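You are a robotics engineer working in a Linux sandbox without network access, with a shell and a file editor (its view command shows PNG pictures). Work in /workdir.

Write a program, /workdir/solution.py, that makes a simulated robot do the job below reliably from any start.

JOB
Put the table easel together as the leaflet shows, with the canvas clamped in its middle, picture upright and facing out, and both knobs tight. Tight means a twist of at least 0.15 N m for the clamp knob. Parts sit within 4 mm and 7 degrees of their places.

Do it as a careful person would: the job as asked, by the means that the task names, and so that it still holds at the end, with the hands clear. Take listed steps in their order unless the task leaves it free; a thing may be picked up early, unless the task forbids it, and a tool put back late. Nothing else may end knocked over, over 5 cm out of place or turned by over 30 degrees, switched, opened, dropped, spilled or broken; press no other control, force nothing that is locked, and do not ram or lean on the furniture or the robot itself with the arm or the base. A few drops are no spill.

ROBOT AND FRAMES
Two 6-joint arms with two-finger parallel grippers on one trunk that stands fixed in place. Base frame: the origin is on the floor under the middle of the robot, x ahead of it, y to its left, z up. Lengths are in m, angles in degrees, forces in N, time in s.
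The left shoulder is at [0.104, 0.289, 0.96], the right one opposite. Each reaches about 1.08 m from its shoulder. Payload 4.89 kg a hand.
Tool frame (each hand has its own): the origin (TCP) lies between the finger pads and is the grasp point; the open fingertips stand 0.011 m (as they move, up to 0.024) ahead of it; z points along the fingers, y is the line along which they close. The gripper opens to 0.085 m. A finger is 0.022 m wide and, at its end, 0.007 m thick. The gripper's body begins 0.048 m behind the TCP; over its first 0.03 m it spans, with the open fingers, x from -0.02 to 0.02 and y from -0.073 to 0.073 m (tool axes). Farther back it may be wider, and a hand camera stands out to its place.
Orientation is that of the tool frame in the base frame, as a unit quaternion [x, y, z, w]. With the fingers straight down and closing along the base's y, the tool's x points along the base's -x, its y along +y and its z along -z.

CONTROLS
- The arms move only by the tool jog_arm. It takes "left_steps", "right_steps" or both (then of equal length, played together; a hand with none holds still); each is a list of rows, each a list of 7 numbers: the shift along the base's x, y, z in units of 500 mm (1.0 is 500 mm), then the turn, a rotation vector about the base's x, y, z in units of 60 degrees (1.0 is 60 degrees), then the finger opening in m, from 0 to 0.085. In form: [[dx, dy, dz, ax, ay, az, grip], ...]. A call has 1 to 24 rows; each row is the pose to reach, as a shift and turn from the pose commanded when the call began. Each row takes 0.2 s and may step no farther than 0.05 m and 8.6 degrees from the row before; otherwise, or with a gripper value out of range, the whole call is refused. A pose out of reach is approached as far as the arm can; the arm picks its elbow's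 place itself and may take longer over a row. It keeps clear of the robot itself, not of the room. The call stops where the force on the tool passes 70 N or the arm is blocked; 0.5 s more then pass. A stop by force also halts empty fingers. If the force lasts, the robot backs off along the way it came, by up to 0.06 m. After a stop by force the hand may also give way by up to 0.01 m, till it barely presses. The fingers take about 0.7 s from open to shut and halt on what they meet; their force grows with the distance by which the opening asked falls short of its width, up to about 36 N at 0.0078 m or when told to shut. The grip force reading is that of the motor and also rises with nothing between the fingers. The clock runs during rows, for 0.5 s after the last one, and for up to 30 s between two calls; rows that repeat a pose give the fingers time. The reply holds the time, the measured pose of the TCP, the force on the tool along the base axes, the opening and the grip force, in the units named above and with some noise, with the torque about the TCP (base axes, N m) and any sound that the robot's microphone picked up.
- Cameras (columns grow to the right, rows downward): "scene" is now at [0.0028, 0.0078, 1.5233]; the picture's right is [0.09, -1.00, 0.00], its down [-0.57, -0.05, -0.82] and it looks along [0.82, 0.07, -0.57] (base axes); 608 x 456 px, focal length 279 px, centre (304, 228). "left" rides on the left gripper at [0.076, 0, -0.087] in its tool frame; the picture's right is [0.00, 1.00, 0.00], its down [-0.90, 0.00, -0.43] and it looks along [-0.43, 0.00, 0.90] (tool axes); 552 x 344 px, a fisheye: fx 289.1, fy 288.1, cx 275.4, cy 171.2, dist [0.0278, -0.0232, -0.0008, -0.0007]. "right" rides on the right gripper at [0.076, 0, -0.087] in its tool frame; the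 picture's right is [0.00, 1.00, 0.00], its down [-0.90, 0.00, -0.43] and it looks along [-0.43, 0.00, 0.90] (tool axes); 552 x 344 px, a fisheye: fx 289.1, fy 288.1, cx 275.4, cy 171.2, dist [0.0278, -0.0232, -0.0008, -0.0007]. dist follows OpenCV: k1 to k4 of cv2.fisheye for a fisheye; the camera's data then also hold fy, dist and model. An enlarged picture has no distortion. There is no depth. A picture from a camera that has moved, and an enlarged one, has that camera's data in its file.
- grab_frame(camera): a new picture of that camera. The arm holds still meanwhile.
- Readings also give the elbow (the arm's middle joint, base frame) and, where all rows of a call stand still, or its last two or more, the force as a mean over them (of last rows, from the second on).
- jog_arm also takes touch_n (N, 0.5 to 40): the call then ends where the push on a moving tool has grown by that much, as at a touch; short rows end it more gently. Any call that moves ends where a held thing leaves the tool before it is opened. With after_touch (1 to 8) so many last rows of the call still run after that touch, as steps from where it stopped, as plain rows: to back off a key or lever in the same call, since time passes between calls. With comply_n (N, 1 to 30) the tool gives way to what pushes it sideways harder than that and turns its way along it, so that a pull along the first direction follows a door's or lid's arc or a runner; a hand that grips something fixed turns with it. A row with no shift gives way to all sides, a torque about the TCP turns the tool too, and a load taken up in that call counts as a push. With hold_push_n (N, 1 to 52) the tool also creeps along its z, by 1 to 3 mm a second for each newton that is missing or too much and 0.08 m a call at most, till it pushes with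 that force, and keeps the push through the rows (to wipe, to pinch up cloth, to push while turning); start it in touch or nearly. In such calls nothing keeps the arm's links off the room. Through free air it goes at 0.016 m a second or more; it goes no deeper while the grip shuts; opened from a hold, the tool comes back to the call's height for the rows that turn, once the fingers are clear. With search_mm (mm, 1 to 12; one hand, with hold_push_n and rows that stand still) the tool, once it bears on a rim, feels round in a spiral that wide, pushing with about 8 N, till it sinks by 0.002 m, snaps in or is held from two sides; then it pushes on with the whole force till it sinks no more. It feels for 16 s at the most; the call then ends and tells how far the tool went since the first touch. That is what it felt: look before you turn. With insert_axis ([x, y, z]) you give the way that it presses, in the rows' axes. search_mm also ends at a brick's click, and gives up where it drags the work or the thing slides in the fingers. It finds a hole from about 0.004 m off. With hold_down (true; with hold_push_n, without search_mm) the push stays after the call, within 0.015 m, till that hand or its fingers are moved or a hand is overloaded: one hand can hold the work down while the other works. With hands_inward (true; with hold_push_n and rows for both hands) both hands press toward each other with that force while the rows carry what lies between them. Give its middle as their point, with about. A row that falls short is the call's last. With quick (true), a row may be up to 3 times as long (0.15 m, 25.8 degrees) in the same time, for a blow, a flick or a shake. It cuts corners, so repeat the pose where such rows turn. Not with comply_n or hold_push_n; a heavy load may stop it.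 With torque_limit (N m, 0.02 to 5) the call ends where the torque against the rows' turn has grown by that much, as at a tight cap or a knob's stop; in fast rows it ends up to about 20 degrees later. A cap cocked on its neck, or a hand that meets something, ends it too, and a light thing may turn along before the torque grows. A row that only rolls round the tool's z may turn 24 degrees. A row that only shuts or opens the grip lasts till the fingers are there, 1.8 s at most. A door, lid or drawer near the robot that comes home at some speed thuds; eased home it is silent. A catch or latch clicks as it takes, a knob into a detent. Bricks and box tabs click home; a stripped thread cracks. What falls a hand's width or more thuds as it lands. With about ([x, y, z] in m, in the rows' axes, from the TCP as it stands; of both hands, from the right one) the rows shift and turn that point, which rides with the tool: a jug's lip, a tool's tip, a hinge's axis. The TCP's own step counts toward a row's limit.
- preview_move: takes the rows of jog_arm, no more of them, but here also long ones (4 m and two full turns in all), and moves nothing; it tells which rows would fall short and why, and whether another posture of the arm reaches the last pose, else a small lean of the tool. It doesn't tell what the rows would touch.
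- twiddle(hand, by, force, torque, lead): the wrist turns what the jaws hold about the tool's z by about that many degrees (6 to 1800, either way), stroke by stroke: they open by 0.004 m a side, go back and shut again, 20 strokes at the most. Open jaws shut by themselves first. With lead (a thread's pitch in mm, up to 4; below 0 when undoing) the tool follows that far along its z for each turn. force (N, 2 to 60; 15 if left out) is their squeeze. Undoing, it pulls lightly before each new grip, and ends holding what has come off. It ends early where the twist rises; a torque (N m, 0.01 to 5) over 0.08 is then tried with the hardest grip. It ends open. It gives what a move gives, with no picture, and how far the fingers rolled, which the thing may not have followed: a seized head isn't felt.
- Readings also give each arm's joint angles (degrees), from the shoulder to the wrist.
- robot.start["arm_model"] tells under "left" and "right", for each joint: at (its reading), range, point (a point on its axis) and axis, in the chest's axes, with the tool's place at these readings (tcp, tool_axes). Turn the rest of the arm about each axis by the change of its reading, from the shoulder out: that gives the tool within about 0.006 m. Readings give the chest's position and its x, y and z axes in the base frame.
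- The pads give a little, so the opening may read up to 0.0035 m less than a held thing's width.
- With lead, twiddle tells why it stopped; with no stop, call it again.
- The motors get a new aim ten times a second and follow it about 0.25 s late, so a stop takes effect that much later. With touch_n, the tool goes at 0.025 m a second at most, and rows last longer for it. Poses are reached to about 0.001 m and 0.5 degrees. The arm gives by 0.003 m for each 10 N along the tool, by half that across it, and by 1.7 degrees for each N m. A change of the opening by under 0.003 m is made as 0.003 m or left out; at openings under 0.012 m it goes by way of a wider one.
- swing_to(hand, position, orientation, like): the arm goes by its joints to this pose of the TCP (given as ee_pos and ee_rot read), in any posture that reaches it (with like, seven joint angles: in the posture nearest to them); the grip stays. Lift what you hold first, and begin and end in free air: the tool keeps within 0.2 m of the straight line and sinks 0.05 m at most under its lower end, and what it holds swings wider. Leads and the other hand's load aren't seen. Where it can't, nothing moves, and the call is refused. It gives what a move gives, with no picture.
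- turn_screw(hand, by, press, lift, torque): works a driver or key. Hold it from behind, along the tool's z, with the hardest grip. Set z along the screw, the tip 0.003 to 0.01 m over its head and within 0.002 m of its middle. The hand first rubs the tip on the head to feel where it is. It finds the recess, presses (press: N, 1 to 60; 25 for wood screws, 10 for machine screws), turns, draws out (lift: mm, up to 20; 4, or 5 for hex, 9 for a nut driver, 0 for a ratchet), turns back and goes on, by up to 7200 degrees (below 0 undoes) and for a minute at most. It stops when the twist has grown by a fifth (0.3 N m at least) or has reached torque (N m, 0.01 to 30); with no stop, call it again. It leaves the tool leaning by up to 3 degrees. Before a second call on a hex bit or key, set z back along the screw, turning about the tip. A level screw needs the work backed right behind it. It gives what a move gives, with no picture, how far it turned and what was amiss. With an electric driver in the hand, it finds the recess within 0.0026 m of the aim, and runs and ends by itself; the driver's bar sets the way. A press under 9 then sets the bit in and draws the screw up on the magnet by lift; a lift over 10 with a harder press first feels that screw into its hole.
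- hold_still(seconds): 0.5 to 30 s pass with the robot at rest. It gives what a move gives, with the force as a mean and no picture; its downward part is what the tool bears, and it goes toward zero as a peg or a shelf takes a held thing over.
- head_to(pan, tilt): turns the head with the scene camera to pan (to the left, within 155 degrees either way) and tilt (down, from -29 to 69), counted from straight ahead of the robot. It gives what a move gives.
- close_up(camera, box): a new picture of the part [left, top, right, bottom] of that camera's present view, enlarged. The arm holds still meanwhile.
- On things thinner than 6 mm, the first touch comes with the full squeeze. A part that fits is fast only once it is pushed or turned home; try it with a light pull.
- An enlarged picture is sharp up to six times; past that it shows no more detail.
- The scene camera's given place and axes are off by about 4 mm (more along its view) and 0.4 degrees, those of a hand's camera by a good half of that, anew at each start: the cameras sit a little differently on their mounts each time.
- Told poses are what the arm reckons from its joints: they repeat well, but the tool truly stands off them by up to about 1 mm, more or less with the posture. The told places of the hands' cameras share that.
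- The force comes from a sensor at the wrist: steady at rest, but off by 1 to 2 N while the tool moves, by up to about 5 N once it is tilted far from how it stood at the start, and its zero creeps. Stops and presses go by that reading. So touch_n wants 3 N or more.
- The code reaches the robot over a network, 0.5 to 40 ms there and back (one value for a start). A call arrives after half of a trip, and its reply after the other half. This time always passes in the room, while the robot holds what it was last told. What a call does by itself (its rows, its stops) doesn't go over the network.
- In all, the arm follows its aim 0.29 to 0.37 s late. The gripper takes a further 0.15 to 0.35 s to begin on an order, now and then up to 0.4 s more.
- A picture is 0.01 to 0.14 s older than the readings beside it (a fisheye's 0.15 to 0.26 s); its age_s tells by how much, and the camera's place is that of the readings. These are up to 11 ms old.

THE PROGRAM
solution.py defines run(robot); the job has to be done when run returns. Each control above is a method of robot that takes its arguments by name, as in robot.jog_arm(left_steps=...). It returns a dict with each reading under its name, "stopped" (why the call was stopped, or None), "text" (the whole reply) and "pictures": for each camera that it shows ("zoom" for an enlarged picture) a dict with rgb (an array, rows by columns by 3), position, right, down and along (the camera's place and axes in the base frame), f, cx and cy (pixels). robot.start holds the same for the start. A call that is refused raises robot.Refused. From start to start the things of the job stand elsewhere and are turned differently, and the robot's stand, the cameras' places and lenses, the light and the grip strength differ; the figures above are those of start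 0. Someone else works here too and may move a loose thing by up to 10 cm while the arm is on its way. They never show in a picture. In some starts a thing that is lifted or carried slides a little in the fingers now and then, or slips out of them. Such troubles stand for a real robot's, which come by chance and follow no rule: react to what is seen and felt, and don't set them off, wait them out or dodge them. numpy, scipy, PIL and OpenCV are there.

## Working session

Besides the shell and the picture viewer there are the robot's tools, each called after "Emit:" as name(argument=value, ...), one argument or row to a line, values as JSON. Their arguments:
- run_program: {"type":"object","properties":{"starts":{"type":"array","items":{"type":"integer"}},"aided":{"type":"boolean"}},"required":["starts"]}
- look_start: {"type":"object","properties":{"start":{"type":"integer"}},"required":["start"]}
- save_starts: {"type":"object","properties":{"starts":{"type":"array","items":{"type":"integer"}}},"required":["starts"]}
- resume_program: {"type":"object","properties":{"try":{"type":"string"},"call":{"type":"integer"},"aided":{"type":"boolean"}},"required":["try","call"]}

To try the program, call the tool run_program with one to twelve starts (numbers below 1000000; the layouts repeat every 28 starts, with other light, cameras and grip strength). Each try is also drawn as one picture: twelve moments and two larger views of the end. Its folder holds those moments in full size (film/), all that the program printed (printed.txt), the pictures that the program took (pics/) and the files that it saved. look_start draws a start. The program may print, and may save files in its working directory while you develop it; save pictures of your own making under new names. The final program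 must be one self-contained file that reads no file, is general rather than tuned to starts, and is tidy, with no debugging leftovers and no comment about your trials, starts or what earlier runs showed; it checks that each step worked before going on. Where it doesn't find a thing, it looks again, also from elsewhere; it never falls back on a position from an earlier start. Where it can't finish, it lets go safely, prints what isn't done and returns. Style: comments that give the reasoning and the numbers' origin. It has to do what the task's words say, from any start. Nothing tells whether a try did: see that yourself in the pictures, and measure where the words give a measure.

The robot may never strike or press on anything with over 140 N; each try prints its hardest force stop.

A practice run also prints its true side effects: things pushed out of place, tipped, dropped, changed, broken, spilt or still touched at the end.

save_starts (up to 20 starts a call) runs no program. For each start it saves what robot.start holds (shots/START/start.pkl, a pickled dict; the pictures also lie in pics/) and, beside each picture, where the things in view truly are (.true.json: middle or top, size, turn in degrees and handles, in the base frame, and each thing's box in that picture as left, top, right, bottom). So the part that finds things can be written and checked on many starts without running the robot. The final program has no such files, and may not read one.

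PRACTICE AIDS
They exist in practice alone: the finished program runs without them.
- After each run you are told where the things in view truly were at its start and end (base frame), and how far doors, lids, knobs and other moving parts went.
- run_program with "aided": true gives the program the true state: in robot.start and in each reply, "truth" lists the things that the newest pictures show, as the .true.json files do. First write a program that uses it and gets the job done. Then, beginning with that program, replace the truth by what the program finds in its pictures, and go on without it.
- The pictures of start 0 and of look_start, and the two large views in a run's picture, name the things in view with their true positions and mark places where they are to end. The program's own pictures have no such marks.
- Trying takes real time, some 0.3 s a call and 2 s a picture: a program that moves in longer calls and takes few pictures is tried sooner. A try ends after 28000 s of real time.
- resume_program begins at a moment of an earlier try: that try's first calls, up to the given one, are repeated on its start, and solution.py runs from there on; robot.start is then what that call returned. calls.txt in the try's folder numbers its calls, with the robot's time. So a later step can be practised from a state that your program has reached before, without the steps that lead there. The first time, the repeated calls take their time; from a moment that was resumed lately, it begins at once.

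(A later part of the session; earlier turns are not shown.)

```bash
cd /workdir/dev; ls -la; wc -l s*.py
```

```text
total 8048
drwxr-xr-x 2 agent agent    4096 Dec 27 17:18 .
drwxr-xr-x 7 agent agent    4096 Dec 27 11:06 ..
-rw-r--r-- 1 agent agent    6087 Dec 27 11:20 ba.py
-rw-r--r-- 1 agent agent    1771 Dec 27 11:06 base0.py
-rw-r--r-- 1 agent agent     190 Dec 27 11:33 build.py
-rw-r--r-- 1 agent agent    5278 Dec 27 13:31 dbg.py
-rw-r--r-- 1 agent agent     854 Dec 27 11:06 e1.py
-rw-r--r-- 1 agent agent    2815 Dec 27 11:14 e2.py
-rw-r--r-- 1 agent agent     223 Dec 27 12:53 ed.py
-rw-r--r-- 1 agent agent    1944 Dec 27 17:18 g1.py
-rw-r--r-- 1 agent agent    1999 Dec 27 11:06 kin.py
-rw-r--r-- 1 agent agent    6261 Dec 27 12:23 layouts.json
-rw-r--r-- 1 agent agent   22370 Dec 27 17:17 layouts.pkl
-rw-r--r-- 1 agent agent     895 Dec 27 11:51 layouts.py
-rw-r--r-- 1 agent agent    1488 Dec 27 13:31 m1.py
-rw-r--r-- 1 agent agent    3414 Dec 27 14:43 mock.py
-rw-r--r-- 1 agent agent     723 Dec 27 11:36 mont.py
-rw-r--r-- 1 agent agent 1976410 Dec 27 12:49 over8.pkl
-rwxr-xr-x 1 agent agent     269 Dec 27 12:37 pr.sh
-rw-r--r-- 1 agent agent     515 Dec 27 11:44 q1.py
-rw-r--r-- 1 agent agent     939 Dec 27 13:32 q10.py
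-rw-r--r-- 1 agent agent     893 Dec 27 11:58 q2.py
-rw-r--r-- 1 agent agent    1189 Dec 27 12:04 q3.py
-rw-r--r-- 1 agent agent     704 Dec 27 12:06 q4.py
-rw-r--r-- 1 agent agent     962 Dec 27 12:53 q5.py
-rw-r--r-- 1 agent agent     425 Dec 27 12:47 q6.py
-rw-r--r-- 1 agent agent     823 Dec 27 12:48 q7.py
-rw-r--r-- 1 agent agent    1672 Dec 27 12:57 q8.py
-rw-r--r-- 1 agent agent    1651 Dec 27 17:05 q9.py
-rw-r--r-- 1 agent agent    2212 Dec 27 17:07 s0_head.py
-rw-r--r-- 1 agent agent    6778 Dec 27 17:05 s1_shape.py
-rw-r--r-- 1 agent agent    8294 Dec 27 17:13 s2_parts.py
-rw-r--r-- 1 agent agent    5211 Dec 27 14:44 s3_arm.py
-rw-r--r-- 1 agent agent   13400 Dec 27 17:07 s4_vision.py
-rw-r--r-- 1 agent agent   13455 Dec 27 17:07 s5_rig.py
-rw-r--r-- 1 agent agent    5503 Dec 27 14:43 s6_survey.py
-rw-r--r-- 1 agent agent   12811 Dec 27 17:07 s6x_find.py
-rw-r--r-- 1 agent agent   17500 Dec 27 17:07 s7_handle.py
-rw-r--r-- 1 agent agent   24758 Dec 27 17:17 s8_easel.py
-rw-r--r-- 1 agent agent 1976274 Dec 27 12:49 state0.pkl
-rw-r--r-- 1 agent agent 1976274 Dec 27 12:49 state1.pkl
-rw-r--r-- 1 agent agent 1976284 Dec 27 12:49 state7.pkl
-rw-r--r-- 1 agent agent     574 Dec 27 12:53 t1.py
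-rw-r--r-- 1 agent agent    3172 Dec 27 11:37 t2.py
-rw-r--r-- 1 agent agent    2480 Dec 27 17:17 t3.py
-rw-r--r-- 1 agent agent    4065 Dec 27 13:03 t4.py
-rw-r--r-- 1 agent agent     992 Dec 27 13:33 t4a.py
-rw-r--r-- 1 agent agent    1551 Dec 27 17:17 t5.py
-rw-r--r-- 1 agent agent    3057 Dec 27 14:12 t6.py
-rw-r--r-- 1 agent agent    3168 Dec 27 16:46 t7.py
-rw-r--r-- 1 agent agent     549 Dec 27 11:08 tri.py
    83 s0_head.py
   145 s1_shape.py
   168 s2_parts.py
    98 s3_arm.py
   271 s4_vision.py
   274 s5_rig.py
   105 s6_survey.py
   236 s6x_find.py
   350 s7_handle.py
   521 s8_easel.py
  2251 total
```

```bash
cd /workdir/dev; cat s0_head.py s1_shape.py s2_parts.py
```

```text
"""Puts the table easel together, in the order of its leaflet."""
import contextlib
import functools
import itertools

import cv2
import numpy as np
from scipy.spatial.distance import cdist
from scipy.spatial.transform import Rotation

MM = 0.001
X, Y, Z = np.eye(3)
RANDOM = np.random.default_rng(0)


# ---------------------------------------------------------------------------
# Poses (4 x 4 matrices, lengths in m, angles in degrees)
# ---------------------------------------------------------------------------

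def unit(v):
    v = np.asarray(v, float)
    return v / np.linalg.norm(v, axis=-1, keepdims=True)


def pose(place=(0, 0, 0), axes=np.eye(3)):
    T = np.eye(4)
    T[:3, :3], T[:3, 3] = axes, place
    return T


def shift(x=0.0, y=0.0, z=0.0):
    """A shift given in mm."""
    return pose(np.array([x, y, z]) * MM)


def turn(axis, degrees):
    return pose(axes=Rotation.from_rotvec(unit(axis) * degrees, degrees=True).as_matrix())


def frame(place, z, y):
    """The pose with this z axis whose y axis is nearest to y."""
    z = unit(z)
    y = unit(y - z * np.dot(y, z))
    return pose(place, np.column_stack([np.cross(y, z), y, z]))


def inv(T):
    return pose(-T[:3, :3].T @ T[:3, 3], T[:3, :3].T)


def apply(T, points):
    return np.asarray(points) @ T[:3, :3].T + T[:3, 3]


def moved(T, by):
    """T shifted along the axes that it is given in."""
    return pose(T[:3, 3] + by, T[:3, :3])


def twist(step):
    """A small motion: a shift and a rotation vector (radians)."""
    return pose(step[:3], Rotation.from_rotvec(step[3:]).as_matrix())


def rotation_between(A, B):
    """The rotation vector (degrees) that takes A's axes to B's."""
    return Rotation.from_matrix(B[:3, :3] @ A[:3, :3].T).as_rotvec(degrees=True)


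def gap(A, B):
    """Distance (m) and angle (degrees) between two poses."""
    return np.linalg.norm(A[:3, 3] - B[:3, 3]), np.linalg.norm(rotation_between(A, B))


def between(A, B, share):
    spin = Rotation.from_rotvec(rotation_between(A, B) * share, degrees=True).as_matrix()
    return pose(A[:3, 3] + share * (B[:3, 3] - A[:3, 3]), spin @ A[:3, :3])


def angle(a, b):
    return np.degrees(np.arccos(np.clip(unit(a) @ unit(b), -1, 1)))


# ---------------------------------------------------------------------------
# Shapes: solids (for collisions and for what hides what) and edges (to be seen)
# ---------------------------------------------------------------------------

class Shape:
    """A rigid thing made of boxes and cylinders. Its builders take mm."""

    def __init__(self):
        self.boxes, self.cylinders = [], []     # (pose, half sizes); cylinders run along z
        self.points, self.tangents = np.zeros((0, 3)), np.zeros((0, 3))

    def _edge(self, points, tangents, at):
        self.points = np.vstack([self.points, apply(at, points * MM)])
        self.tangents = np.vstack([self.tangents, tangents @ at[:3, :3].T])

    def line(self, a, b, at=np.eye(4)):
        """Edge points 1 mm apart; the last millimetre at a corner is left out."""
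        a, b = np.array(a, float), np.array(b, float)
        length = np.linalg.norm(b - a)
        share = np.linspace(1, length - 1, max(2, round(length) - 1))[:, None] / length
        self._edge(a + share * (b - a), np.tile(unit(b - a), (len(share), 1)), at)
        return self

    def rect(self, xs, ys, z, at=np.eye(4)):
        for x in xs:
            self.line((x, ys[0], z), (x, ys[1], z), at)
        for y in ys:
            self.line((xs[0], y, z), (xs[1], y, z), at)
        return self

    def ring(self, radius, z, at=np.eye(4)):
        a = np.linspace(0, 2 * np.pi, max(40, round(6 * radius)), endpoint=False)
        self._edge(np.column_stack([radius * np.cos(a), radius * np.sin(a), 0 * a + z]),
                   np.column_stack([-np.sin(a), np.cos(a), 0 * a]), at)
        return self

    def outline(self, xs, ys, zs, at=np.eye(4)):
        """The twelve edges of a box."""
        for z in zs:
            self.rect(xs, ys, z, at)
        for x, y in itertools.product(xs, ys):
            self.line((x, y, zs[0]), (x, y, zs[1]), at)
        return self

    def box(self, xs, ys, zs, at=np.eye(4), edges=True):
        span = np.array([xs, ys, zs], float)
        self.boxes.append((at @ shift(*span.mean(1)), np.ptp(span, axis=1) / 2 * MM))
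        return self.outline(xs, ys, zs, at) if edges else self

    def cylinder(self, radius, zs, rims=(0, 1)):
        half = np.array([radius, radius, (zs[1] - zs[0]) / 2]) * MM
        self.cylinders.append((shift(z=np.mean(zs)), half))
        for end in rims:
            self.ring(radius, zs[end])
        return self

    def edges(self, eye):
        """Edge points and tangents, with the cylinders' outlines as seen from eye."""
        points, tangents = [self.points], [self.tangents]
        for at, (radius, _, half) in self.cylinders:
            bearing = np.arctan2(eye[1], eye[0])
            spread = np.arccos(min(1, radius / max(np.hypot(eye[0], eye[1]), 1e-6)))
            z = at[2, 3] + np.arange(-half + MM, half - 0.5 * MM, 0.7 * MM)
            for a in (bearing - spread, bearing + spread):
                points.append(np.column_stack([0 * z + radius * np.cos(a),
                                               0 * z + radius * np.sin(a), z]))
                tangents.append(np.tile(Z, (len(z), 1)))
        return np.vstack(points), np.vstack(tangents)

    def entry(self, starts, ends):
        """At what share of the way from start to end each ray meets the shape; 1 if it doesn't."""
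        share = np.ones(len(ends))
        for round_, solids in ((False, self.boxes), (True, self.cylinders)):
            for at, half in solids:
                half = half - 0.3 * MM          # so that a solid's own near edges stay in sight
                start = apply(inv(at), starts)
                way = apply(inv(at), ends) - start + 1e-12
                low, high = (-half - start) / way, (half - start) / way
                enter, leave = np.minimum(low, high).max(1), np.maximum(low, high).min(1)
                if round_:
                    a, b = (way[:, :2] ** 2).sum(1), (way[:, :2] * start[..., :2]).sum(1)
                    root = b * b - a * ((start[..., :2] ** 2).sum(-1) - half[0] ** 2)
                    root = np.sqrt(np.maximum(root, 0))
                    enter = np.maximum(enter, (-b - root) / a)
                    leave = np.minimum(leave, (-b + root) / a)
                share = np.where((enter < leave) & (leave > 0), np.minimum(share, enter), share)
        return share

    def balls(self):
        """Balls (x, y, z, radius) that fill the shape, to stand for it while it is carried."""
        balls = []
        for at, half in self.boxes + self.cylinders:
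            radius = min(half.min(), 20 * MM)
            steps = [np.linspace(radius - h, h - radius, int((h - radius) / (5 * MM) + 1.9))
                     for h in half]
            centres = apply(at, list(itertools.product(*steps)))
            balls.append(np.column_stack([centres, np.full(len(centres), radius)]))
        return np.vstack(balls)

    def corners(self):
        signs = np.array(list(itertools.product((-1, 1), repeat=3)))
        return np.vstack([apply(at, signs * half) for at, half in self.boxes + self.cylinders])


class Solids:
    """Placed shapes, stacked so that many balls can be tested against them at once."""

    def __init__(self, placed):
        solids = [(T @ at, half, round_) for shape, T in placed
                  for round_, group in ((False, shape.boxes), (True, shape.cylinders))
                  for at, half in group]
        self.into = np.array([inv(at)[:3] for at, _, _ in solids])
        self.half = np.array([half for _, half, _ in solids])
        self.round = np.array([round_ for _, _, round_ in solids])

    def distances(self, balls):
        """For each ball the distance to the nearest solid; negative where they overlap."""
        local = np.abs(self.into[:, :, :3] @ balls[:, :3].T + self.into[:, :, 3:])
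        local[self.round, 0] = np.hypot(local[self.round, 0], local[self.round, 1])
        local[self.round, 1] = 0
        out = local - self.half[:, :, None]
        distance = np.sqrt((np.maximum(out, 0) ** 2).sum(1)) + np.minimum(out.max(1), 0)
        return distance.min(0) - balls[:, 3]

    def clearance(self, balls):
        return self.distances(balls).min()


def placed_balls(T, balls):
    return np.column_stack([apply(T, balls[:, :3]), balls[:, 3]])


def ball_clearance(a, b):
    return (cdist(a[:, :3], b[:, :3]) - a[:, 3:] - b[:, 3]).min()


def balls_hide(balls, eye, points):
    """Which of the points the balls hide from eye. A camera's own housing hides nothing."""
    centres = balls[:, :3] - eye
    length = np.linalg.norm(points - eye, axis=1)[:, None]
    along = (points - eye) / length @ centres.T
    across = (centres ** 2).sum(1) - along ** 2
    return ((across < balls[:, 3] ** 2) & (along > 15 * MM) & (along < length)).any(1)


# ---------------------------------------------------------------------------
# The kit and its table. All sizes are in mm, measured by triangulation in
# enlarged pictures. Each part is drawn as it sits in the easel: x to the back,
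# y to the left, z up along the uprights.
# ---------------------------------------------------------------------------

BOARD_HEIGHT = 0.742                        # the parts board's top over the floor, m
TABLE = -12                                 # the table's top, from the board's top
SPAN = 55                                   # from the easel's middle to each upright
BLOCK = shift(51.6, 0, 65.3) @ turn(Y, 10)  # top of the base's leaning block, between its sockets
CUP_RECESS = shift(-22.2, 0, 21)            # middle of the recess's rim in the base
SOCKET_DEPTH, RECESS_DEPTH = 40, 9
UPRIGHT_LENGTH, STUD_END, PEG_HOLE = 274.2, 300, 78
PEG_HEAD, PEG_PIN = 18, 22
BAR = 16                                    # thickness of the ledge and the clamp without the lip
CANVAS_HEIGHT, RAIL_THICKNESS, KNOB_HEIGHT, CUP_HEIGHT = 130, 12, 16, 42
ALONG_HOLE = turn(Y, -90)                   # turns a z axis to point out of an upright's front


class Pinch:
    """Two opposite faces that the pads can take.

    at: their middle, with y from one face to the other; size: their extent along at's x and z.
    """

    def __init__(self, width, at, size):
        self.width, self.at, self.size = width * MM, at, np.array(size) * MM


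def box_pinch(axis, xs, ys, zs):
    span = np.array([xs, ys, zs], float)
    at = shift(*span.mean(1)) @ (turn(Z, 90), np.eye(4), turn(X, 90))[axis]
    size = np.abs(at[:3, :3].T @ np.ptp(span, axis=1))
    return Pinch(size[1], at, size[[0, 2]])


def round_pinches(radius, zs, by_ends):
    """A cylinder is taken across any diameter, on a strip 4 mm wide, or by its two ends."""
    middle, length = shift(z=np.mean(zs)), zs[1] - zs[0]
    pinches = [Pinch(2 * radius, middle @ turn(Z, a), (4, length)) for a in range(0, 180, 15)]
    if by_ends:
        pinches.append(Pinch(by_ends, shift(z=zs[1] - by_ends / 2) @ turn(X, 90), (radius, radius)))
    return pinches


class Kind:
    """A sort of part: its shape, where it can be taken, and the turns that leave it the same."""

    def __init__(self, name, shape, pinches=(), turns=(0,)):
        self.name, self.shape, self.pinches = name, shape, pinches
        self.twins = [turn(Z, a) for a in turns]
        self.round = len(turns) > 2
        self.corners = shape.corners()
        self.middle = (self.corners.min(0) + self.corners.max(0)) / 2
        self.size = np.ptp(self.corners, axis=0)
        self.solids = Solids([(shape, np.eye(4))])

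    def balls(self):
        return self.shape.balls()


def bar_with_lip(name, half_length, plain, lipped, lip):
    """The ledge and the clamp: a bar with two slots and a lip along its front.

    plain, lipped and lip are the heights of its two faces and of the lip's edge.
    """
    front, inner, back, ys = -32.5, -25.7, 16.1, (-half_length, half_length)
    shape = Shape().box((front, back), ys, (0, BAR), edges=False)
    shape.box((front, inner), ys, sorted((plain, lip)), edges=False)
    profile = [(front, plain), (back, plain), (back, lipped), (inner, lipped), (inner, lip),
               (front, lip)]
    for (x, z), (next_x, next_z) in zip(profile, profile[1:] + profile[:1]):
        shape.line((x, ys[0], z), (x, ys[1], z))
        for y in ys:
            shape.line((x, y, z), (next_x, y, next_z))
    for y, z in itertools.product((-SPAN, SPAN), (0, BAR)):
        shape.rect((-7.9, 7.9), (y - 11.9, y + 11.9), z)
    return Kind(name, shape, [box_pinch(0, (front, back), ys, (0, BAR)),
                              box_pinch(2, (front, inner), ys, sorted((plain, lip))),
                              box_pinch(2, (inner + 3, back), ys, (0, BAR))])


def kinds():
    any_turn = range(0, 360, 15)

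    board = Shape().box((-160, 160), (-410, 410), (TABLE, 0))
    board.box((-135, -105), (-75, 75), (0, 28))                     # holder of the pegs
    board.box((9.3, 24.7), (-320, -220), (0, 7))                    # batten for the clamp
    for xs in ((88.5, 100.2), (119.8, 131.5)):                      # rack of the canvas
        board.box(xs, (-330, -230), (0, 22))
    for x in (-75, 75):                                             # battens under the uprights
        board.box((x - 6, x + 6), (125, 225), (0, 8))

    base = Shape().box((-52.1, 124.7), (-94.9, 94.9), (1, 21))
    base.box((-18, 18), (-84.9, 84.9), (-50, 0), BLOCK).ring(20.5, 0, CUP_RECESS)
    for y in (-SPAN, SPAN):
        base.rect((-7.15, 7.15), (y - 11.2, y + 11.2), 0, BLOCK)

    wood = (-7, 7), (-11, 11), (0, UPRIGHT_LENGTH)
    upright = Shape().outline(*wood).cylinder(2.8, (UPRIGHT_LENGTH, STUD_END - 1), rims=())
    upright.ring(1.85, STUD_END)
    # The peg's hole is chamfered; the solid is thinner there so as not to hide the inner rim.
    for half, zs in ((7, (0, PEG_HOLE - 6)), (6, (PEG_HOLE - 6, PEG_HOLE + 6)),
                     (7, (PEG_HOLE + 6, UPRIGHT_LENGTH))):
        upright.box((-half, half), wood[1], zs, edges=False)
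    for side, (radius, depth) in itertools.product((-1, 1), ((4.5, 7), (3.7, 6.2))):
        upright.ring(radius, side * depth, shift(z=PEG_HOLE) @ ALONG_HOLE)

    peg = Shape().cylinder(7, (0, PEG_HEAD)).cylinder(3.5, (0.8 - PEG_PIN, 0), rims=())
    peg.ring(2.9, -PEG_PIN)                                         # the pin's tip is chamfered

    bar = (-11, 11), (-75, 75), (0, RAIL_THICKNESS)
    rail = Shape().box(*bar)
    for y, z in itertools.product((-SPAN, SPAN), (0, RAIL_THICKNESS)):
        rail.ring(3.75, z, shift(y=y))

    sheet = (-8, 8), (-80, 80), (0, CANVAS_HEIGHT)
    knob = Shape().cylinder(13.75, (5, KNOB_HEIGHT)).cylinder(8, (0, 5))     # twelve-sided in truth
    knob.ring(3.2, KNOB_HEIGHT).ring(3.2, 0)
    return (Kind("board", board), Kind("base", base),
            Kind("upright", upright, [box_pinch(axis, *wood) for axis in (1, 0)], (0, 180)),
            Kind("peg", peg, round_pinches(7, (0, PEG_HEAD), None), any_turn),
            bar_with_lip("ledge", 100, 0, BAR, 23),
            Kind("canvas", Shape().box(*sheet), [box_pinch(0, *sheet)]),
            bar_with_lip("clamp", 78, BAR, 0, -7),
            Kind("top rail", rail, [box_pinch(axis, *bar) for axis in (0, 2)], (0, 180)),
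            Kind("knob", knob, round_pinches(13.75, (5, KNOB_HEIGHT), KNOB_HEIGHT), any_turn),
            Kind("cup", Shape().cylinder(20, (0, CUP_HEIGHT)).ring(18.7, CUP_HEIGHT),
                 round_pinches(20, (0, CUP_HEIGHT), CUP_HEIGHT), any_turn))


BOARD, BASE, UPRIGHT, PEG, LEDGE, CANVAS, CLAMP, RAIL, KNOB, CUP = kinds()

# Where the board's holders present the parts, from the middle of its top. These
# are first guesses: each part is looked at before it is taken.
PRESENTED = [(BASE, shift()),
             (UPRIGHT, shift(-150, 145, 15) @ turn(Y, 90)),
             (UPRIGHT, shift(-150, 205, 15) @ turn(Y, 90)),
             (PEG, shift(-120, -50, 28)), (PEG, shift(-120, 50, 28)),
             (LEDGE, shift(-30, 284.3) @ turn(Z, 90)),
             (CANVAS, shift(110, -280)),
             (RAIL, shift(-30, 365) @ turn(Z, 90))]

# Where loose parts may lie, and how high they reach while it isn't known where.
AREA = (-186, 330), (-520, 450)
UNKNOWN = Shape().box(*AREA, (0, 45), edges=False)


def surroundings():
    """What else stands about the board and is to be kept clear of."""
    shape = Shape()
    box = functools.partial(shape.box, edges=False)
    box((-187, 385), (-1300, 450), (-80, TABLE))                    # table
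    box((380, 600), (-1300, 1300), (-80, 1200))                     # wall
    box((-900, 385), (480, 1300), (-80, 60))                        # side table, laden
    for ys in ((5, 440), (-1260, -820)):                            # leaning leaflets
        box((0, 15), ys, (0, 310), shift(166, 0, TABLE) @ turn(Y, 27))
    box((-162, 162), (-1300, -433), (TABLE, 1))                     # the other kit's board
    box((-42, -18), (-500, -472), (0, 46))                          # ... and its parts
    box((48, 92), (-510, -442), (0, 72))
    box((-135, 95), (-1300, -534), (0, 102))
    return Kind("room", shape)


ROOM = surroundings()
```

```bash
cd /workdir/dev; cat s3_arm.py s4_vision.py
```

```text
# ---------------------------------------------------------------------------
# The arms: lengths from robot.start["arm_model"], outlines from pictures of one
# hand taken by the other. Joint angles are the six that move, in degrees.
# ---------------------------------------------------------------------------

OTHER = {"left": "right", "right": "left"}
SIDE = {"left": 1, "right": -1}
UPPER_ARM, FOREARM, WRIST_OUT, WRIST_ON, WRIST_TO_TCP = 0.425, 0.392, 0.134, 0.100, 0.242
WIDE_OPEN = 0.085
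# The joints' ranges, less a reserve; the elbow never quite straight, the wrist never flipped.
JOINT_LOW = np.array([-80, -40, 13, -40, 12, -171])
JOINT_HIGH = np.array([80, 100, 155, 255, 161, 171])


def arm_root(hand):
    return np.array([0.06, SIDE[hand] * 0.42, 0.96])


def solve_arm(hand, T):
    """Joint angles for tool poses (..., 4, 4); NaN where the arm can't take the pose."""
    side, x, z = SIDE[hand], T[..., :3, 0], T[..., :3, 2]
    wrist = T[..., :3, 3] - WRIST_TO_TCP * z - arm_root(hand)
    with np.errstate(invalid="ignore"):
        heading = (np.arctan2(wrist[..., 1], wrist[..., 0])
                   + side * np.arcsin(WRIST_OUT / np.hypot(wrist[..., 0], wrist[..., 1])))
        ahead = np.stack([np.cos(heading), np.sin(heading), 0 * heading], -1)
        q5 = np.arccos(-side * (z * np.cross(Z, ahead)).sum(-1))
        pitch = np.arctan2((z * ahead).sum(-1), z[..., 2]) - np.pi / 2
        link = np.sin(pitch)[..., None] * ahead + np.cos(pitch)[..., None] * Z
        far, high = ((wrist - WRIST_ON * link) * ahead).sum(-1), (wrist - WRIST_ON * link)[..., 2]
        q3 = np.arccos((far ** 2 + high ** 2 - UPPER_ARM ** 2 - FOREARM ** 2)
                       / (2 * UPPER_ARM * FOREARM))
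    q2 = np.arctan2(far, high) - np.arctan2(FOREARM * np.sin(q3), UPPER_ARM + FOREARM * np.cos(q3))
    q4 = (q2 + q3 + np.pi / 2 - pitch + 1.3) % (2 * np.pi) - 1.3
    q6 = -side * np.arctan2((x * np.cross(link, z)).sum(-1), -(x * link).sum(-1))
    q = np.degrees(np.stack([-side * heading, q2, q3, q4, q5, q6], -1))
    return np.where(((q >= JOINT_LOW) & (q <= JOINT_HIGH)).all(-1, keepdims=True), q, np.nan)


def strain(q):
    """Grows as joints near their ends or a singular posture; infinite out of reach."""
    reserve = np.minimum(q - JOINT_LOW, JOINT_HIGH - q)
    return np.nan_to_num((np.maximum(0, 1 - reserve / 25) ** 2).sum(-1), nan=np.inf)


def arm_at(hand, q):
    """The tool's pose at these joint angles, and balls round the links with 5 mm to spare."""
    side = SIDE[hand]
    q1, q2, q3, q4, q5, q6 = np.radians(q)
    ahead = np.array([np.cos(q1), -side * np.sin(q1), 0])
    inward = np.array([-np.sin(q1), -side * np.cos(q1), 0])

    def leaning(from_vertical):
        return np.sin(from_vertical) * ahead + np.cos(from_vertical) * Z

    link = leaning(q2 + q3 - q4 + np.pi / 2)
    elbow = arm_root(hand) + UPPER_ARM * leaning(q2)
    forearm_end = elbow + FOREARM * leaning(q2 + q3)
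    corner = forearm_end + WRIST_OUT * inward
    wrist = corner + WRIST_ON * link
    z = np.sin(q5) * leaning(q2 + q3 - q4 + np.pi) + np.cos(q5) * inward
    x = -np.cos(q6) * link + side * np.sin(q6) * np.cross(z, link)
    capsules = [(arm_root(hand) + 0.138 * inward, elbow + 0.138 * inward, 0.068, 6),
                (elbow, forearm_end, 0.052, 10),
                (forearm_end, forearm_end, 0.069, 1),
                (forearm_end - 0.02 * inward, corner, 0.047, 5),
                (corner - 0.025 * link, wrist, 0.047, 4),
                (wrist - 0.025 * z, wrist + 0.08 * z, 0.045, 4)]
    balls = np.vstack([np.linspace([*a, radius], [*b, radius], n) for a, b, radius, n in capsules])
    return pose(wrist + WRIST_TO_TCP * z, np.column_stack([x, np.cross(z, x), z])), balls


def fingertip(opening):
    """How far the fingertips stand ahead of the TCP: they swing on links 57 mm long."""
    return 0.011 + 0.055 * (np.sqrt(1 - (opening / 0.1143 - 0.0876) ** 2) - 0.755)


@functools.lru_cache(maxsize=None)
def hand_balls(opening):
    """Balls that fill the gripper and its camera at this opening, in the tool's frame."""
    tip, half, share = fingertip(opening) / MM, opening / 2 / MM, opening / WIDE_OPEN
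    finger = [(x, half + 3.5, tip - z, 3.5) for x in (-7.5, 0, 7.5) for z in (3.5, 11, 18, 26, 34)]
    finger += [(x, half + y, tip - 1.2, 1.2) for x in (-9.8, 9.8) for y in (1.2, 5.8)]
    finger += [(x, half + 8.5, tip - z, 5.5) for x in (-3, 3) for z in (12, 21, 30)]
    for x in (-1, 1):
        finger += list(np.linspace((7 * x, half + 15 + 8 * share, tip - 48, 9),
                                   (8 * x, 60 + 5 * share, -72 - 18 * share, 10), 5))
        finger += list(np.linspace((11 * x, half + 8, tip - 45, 7), (13 * x, 14, -78, 7), 4))
    body = [(0, 0, -69, 20), (0, 24, -88, 22), (0, -24, -88, 22), (0, 0, -132, 41), (0, 0, -155, 41),
            (82, 0, -105, 20), (55, 0, -119, 10), (-44, 8, -103, 18), (-44, -8, -103, 18)]
    return np.vstack([finger, np.array(finger) * (1, -1, 1, 1), body]) * MM




def padded(balls, share):
    """The hand's balls with room to spare, the more the farther they are from the TCP."""
    return np.column_stack([balls[:, :3], balls[:, 3] + share * np.linalg.norm(balls[:, :3], axis=1)])
# ---------------------------------------------------------------------------
# Seeing: the edges of the known shapes are fitted to enlarged pictures
# ---------------------------------------------------------------------------

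class Thing:
    """A part in the room. While a hand holds it, grasp is the tool's pose in the part's frame."""

    def __init__(self, kind, place=None):
        self.kind, self.place = kind, place
        self.hand = self.grasp = None
        self.rested = place                 # where it last lay
        self.seat = None                    # its seat in the easel, once it is in it

    def middle(self):
        return apply(self.place, self.kind.middle)

    def corners(self):
        return apply(self.place, self.kind.corners)

    def entry(self, starts, ends):
        back = inv(self.place)
        return self.kind.shape.entry(apply(back, starts), apply(back, ends))

    def edges(self, eye):
        points, tangents = self.kind.shape.edges(apply(inv(self.place), eye))
        return apply(self.place, points), tangents @ self.place[:3, :3].T


def camera_pose(picture):
    axes = np.column_stack([picture["right"], picture["down"], picture["along"]])
    return pose(picture["position"], Rotation.from_matrix(axes).as_matrix())


class View:
    """An enlarged (hence undistorted) picture, and where the robot's own body was in it."""

    def __init__(self, camera, picture, correction, robot_balls):
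        self.camera, self.robot_balls = camera, robot_balls
        self.place = camera_pose(picture) @ correction
        self.focal = picture["f"]
        self.centre = np.array([picture["cx"], picture["cy"]]) - 0.5
        self.rgb = np.asarray(picture["rgb"])[..., :3].astype(np.float32)
        # The root makes edges in shade count about as much as edges in the light.
        self.tones = cv2.GaussianBlur(np.sqrt(self.rgb + 8), (0, 0), 0.8)
        self.size = np.array(self.rgb.shape[1::-1])
        step = self.tones[:, 2:] - self.tones[:, :-2]
        self.grain = max(0.03, np.median(np.linalg.norm(step, axis=2)))

    def project(self, points):
        """Pixels and depths of points."""
        local = apply(inv(self.place), points)
        depth = np.maximum(local[..., 2], 1e-4)
        return local[..., :2] / depth[..., None] * self.focal + self.centre, depth

    def shows(self, points, things):
        """Which of the points are in the picture and hidden by neither robot nor things."""
        pixels, depth = self.project(points)
        shown = (depth > 0.03) & (pixels > 4).all(1) & (pixels < self.size - 5).all(1)
        shown[shown] = in_sight(self.place[:3, 3], points[shown], things, self.robot_balls)
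        return shown

    def sample(self, image, pixels):
        pixels = pixels.astype(np.float32)
        return cv2.remap(image, pixels[..., 0], pixels[..., 1], cv2.INTER_LINEAR,
                         borderMode=cv2.BORDER_REPLICATE)


def in_sight(eye, points, things, robot_balls):
    free = ~balls_hide(robot_balls, eye, points)
    for thing in things:
        if free.any():
            free[free] = thing.entry(eye, points[free]) == 1
    return free


class Doubt:
    """How far some things, or the cameras of some views, may be off.

    mm and degrees are standard deviations along and about the axes of `about`
    (for cameras: their own). The fit finds step, in units of these.
    """

    def __init__(self, members, mm, degrees, about=None):
        self.members = members
        self.sigma = np.r_[np.ones(3) * mm * MM, np.ones(3) * np.radians(degrees)]
        self.step = np.zeros(6)
        self.slight = np.median(mm) <= 0.5 and np.max(degrees) <= 0.3      # needs no search
        self.of_camera = isinstance(members[0], View)
        if not self.of_camera:
            about = pose(members[0].middle()) if about is None else about
            self.about = frame(about[:3, 3], about[:3, 2], about[:3, 1])    # rid of rounding errors

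    def motion(self):
        return twist(self.step * self.sigma)

    def narrow(self, mm, degrees):
        """Takes on a smaller size, so that the next fit hands the motion on to other doubts."""
        sigma = np.r_[np.ones(3) * mm * MM, np.ones(3) * np.radians(degrees)]
        self.step, self.sigma = self.step * self.sigma / sigma, sigma

    def advance(self, step):
        before = inv(self.motion())
        self.step = self.step + step
        for member in self.members:
            if self.of_camera:
                member.place = member.place @ before @ self.motion()
            else:
                member.place = self.about @ self.motion() @ before @ inv(self.about) @ member.place

    def effect(self, view, thing, points, slopes):
        """Pixels by which a unit step moves the thing's edge points across their edges."""
        if (view if self.of_camera else thing) not in self.members:
            return np.zeros((len(points), 6))
        about, sign = (view.place, -1) if self.of_camera else (self.about, 1)
        slopes = slopes @ about[:3, :3]
        return sign * np.hstack([slopes, np.cross(apply(inv(about), points), slopes)]) * self.sigma


def camera_doubt(view):
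    """What is left after calibration. Along the view it also stands for errors in the parts' sizes."""
    return Doubt([view], (0.5, 0.5, 1.5), 0.1)


class Marks:
    """For the visible edge points of things: the picture's edges that lie across from them."""

    PER_POINT = 4

    def __init__(self, views, things, world, doubts, spread):
        found = [self.of(view, thing, world, doubts, spread) for view in views for thing in things]
        found = [columns for columns in found if columns]
        empty = [np.zeros((0, n)) for n in (6 * len(doubts), self.PER_POINT, self.PER_POINT, 1)]
        self.effect, self.offset, self.weight, self.per_mm = map(np.vstack, zip(empty, *found))
        # Which points belong together, being of one thing in one view.
        self.group = np.repeat(np.arange(len(found)), [len(columns[0]) for columns in found])

    def of(self, view, thing, world, doubts, spread):
        points, tangents = thing.edges(view.place[:3, 3])
        pixels, depth = view.project(points)
        run = view.project(points + tangents * MM)[0] - pixels
        length = np.linalg.norm(run, axis=1)
        # About one point for each 5 px of edge.
        keep = np.diff(np.cumsum(np.minimum(length / 5, 1)) // 1, prepend=0) > 0
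        keep[keep] = view.shows(points[keep], world)
        if not keep.any():
            return None
        points, pixels, depth, run = points[keep], pixels[keep], depth[keep], unit(run[keep])
        across = run[:, ::-1] * (1, -1)
        slopes = np.column_stack([across * view.focal, -((pixels - view.centre) * across).sum(1)])
        slopes = slopes / depth[:, None] @ view.place[:3, :3].T
        effect = np.hstack([doubt.effect(view, thing, points, slopes) for doubt in doubts]
                           + [np.zeros((len(points), 0))])

        reach = np.clip(spread * np.linalg.norm(effect, axis=1), 0, 60)[:, None] + 5
        offsets = np.arange(-int(reach.max()) - 2, int(reach.max()) + 3.0)
        line = pixels[:, None] + offsets[:, None] * across[:, None]
        tones = sum(view.sample(view.tones, line + aside * run[:, None]) for aside in (-2, 0, 2)) / 3
        change = np.linalg.norm(tones[:, 2:] - tones[:, :-2], axis=2)
        before, at, after = change[:, :-2], change[:, 1:-1], change[:, 2:]
        # Peaks of the change, placed between pixels by a parabola. The faint halo
        # that sharpening leaves beside a strong edge is no edge of its own.
        offset = offsets[2:-2] + 0.5 * (before - after) / np.minimum(before - 2 * at + after, -1e-6)
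        nearby = cv2.dilate(at, np.ones((1, 7), np.uint8))
        peak = (at >= before) & (at > after) & (at > 0.3 * nearby) & (np.abs(offsets[2:-2]) <= reach)
        weight = np.where(peak, at ** 2 / (at ** 2 + (3 * view.grain) ** 2), 0)
        best = np.argsort(-weight * np.sqrt(at) / (1 + (offset / reach) ** 2), 1)[:, :self.PER_POINT]
        return (effect, np.take_along_axis(offset, best, 1), np.take_along_axis(weight, best, 1),
                (view.focal * MM / depth)[:, None])

    def nearness(self, moves, blur):
        """How well each edge point, moved by so many pixels, meets each of its marks."""
        return self.weight * np.exp(-0.5 * ((self.offset - moves[..., None]) / blur) ** 2)

    def refine(self, step, so_far, blur):
        """One round of least squares on the nearest marks, held back by the doubts' sizes."""
        near = self.nearness(self.effect @ step, blur)
        target = np.take_along_axis(self.offset, near.argmax(1)[:, None], 1)[:, 0]
        # Neighbouring points share their errors, so each counts as if it were 1.5 px unsure.
        weighted = self.effect * near.max(1)[:, None] / 1.5 ** 2
        return np.linalg.solve(weighted.T @ self.effect + np.eye(len(step)),
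                               weighted.T @ target - so_far)

    def search(self, so_far, start, anew):
        """The step that fits best, among many that are drawn round start.

        Only the points picked by anew are matched afresh; the steps are drawn as widely
        as the doubts and the other points' matches allow.
        """
        kept = self.effect * (self.nearness(self.effect @ start, 1.5).max(1) * ~anew)[:, None] / 1.5 ** 2
        spread = np.linalg.cholesky(np.linalg.inv(kept.T @ self.effect + np.eye(len(start))))
        freedom = self.effect[anew] @ spread
        blur = max(2.0, 0.2 * np.median(np.linalg.norm(freedom, axis=1)))
        # A false match is mostly far off in one or two ways and right in the others.
        ways = np.linalg.svd(freedom, full_matrices=False)[2][:6] @ spread.T
        size = 1200, len(ways)
        steps = start + RANDOM.normal(size=size) * 2.2 * RANDOM.random(size) ** 2 @ ways
        steps[0] = start
        some = np.flatnonzero(anew)[::1 + anew.sum() // 300]
        moves = steps @ self.effect[some].T
        scores = (self.weight[some] / (1 + ((self.offset[some] - moves[..., None]) / blur) ** 2)).max(2)
        scores, results = scores.sum(1), [start]
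        for _ in range(12 if anew.all() else 6):
            step = steps[scores.argmax()]
            scores[np.abs(moves - moves[scores.argmax()]).max(1) < 2 * blur] = 0    # much the same step
            for width in np.geomspace(1.5 * blur, 1.2, 8):
                step = self.refine(step, so_far, np.where(anew, width, min(width, 1.5))[:, None])
            results.append(step)
        return max(results, key=lambda step: self.nearness(self.effect @ step, 1.2).max(1).sum()
                   - 0.5 * ((step + so_far) ** 2).sum())


def fit(views, things, world, doubts):
    """Moves the doubts' members until the things' edges lie on the pictures' edges.

    The doubts are first searched one by one, in their order, then refined together.
    A camera is searched on the things whose own search isn't still to come.
    """
    loose = [thing for doubt in doubts if not doubt.of_camera and not doubt.slight
             for thing in doubt.members]
    for doubt in doubts:
        if doubt.slight:
            continue
        if doubt.of_camera:
            marks = Marks(doubt.members, [t for t in things if t not in loose], world, [doubt], 3)
        else:
            marks = Marks(views, doubt.members, world, [doubt], 3)
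            loose = [thing for thing in loose if thing not in doubt.members]
        if len(marks.effect) >= 10:
            doubt.advance(marks.search(doubt.step, np.zeros(6), marks.group >= 0))
    refine(views, things, world, doubts)
    for enough in (0.85, 0.7, 0.7) if len(views) > 1 else ():
        if reconsider(views, things, world, doubts, enough):
            refine(views, things, world, doubts)


def reconsider(views, things, world, doubts, enough):
    """Undoes false matches: what fits a view less than enough is matched afresh, the rest staying.

    False matches can prop each other up, so that is done for all at once and for each alone.
    Tells whether anything was moved.
    """
    marks = Marks(views, things, world, doubts, 2)
    so_far = np.concatenate([doubt.step for doubt in doubts])
    step = 0 * so_far
    near = marks.nearness(marks.effect @ step, 1.5).max(1)
    poor = [group for group in np.unique(marks.group) if near[marks.group == group].mean() < enough]
    for groups in [poor, *poor] if len(poor) > 1 else poor:
        step = marks.search(so_far, step, np.isin(marks.group, groups))
    for doubt, part in zip(doubts, step.reshape(-1, 6)):
        doubt.advance(part)
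    return step.any()


def refine(views, things, world, doubts):
    for blurs in ((4, 3, 2.5, 2), (2, 1.5, 1.2, 1, 1)):
        marks = Marks(views, things, world, doubts, 0.3)
        so_far = np.concatenate([doubt.step for doubt in doubts])
        step = 0 * so_far
        for blur in blurs:
            step = marks.refine(step, so_far, blur)
        for doubt, part in zip(doubts, step.reshape(-1, 6)):
            doubt.advance(part)


def support(views, things, world):
    """The share of the things' visible edge points that the pictures bear out, and their number."""
    marks = Marks(views, things, world, [], 0)
    near = marks.nearness(np.zeros(len(marks.offset)), np.maximum(1.2, 0.4 * marks.per_mm))
    return (near.max(1).mean() if len(near) else 0.0), len(near)
```

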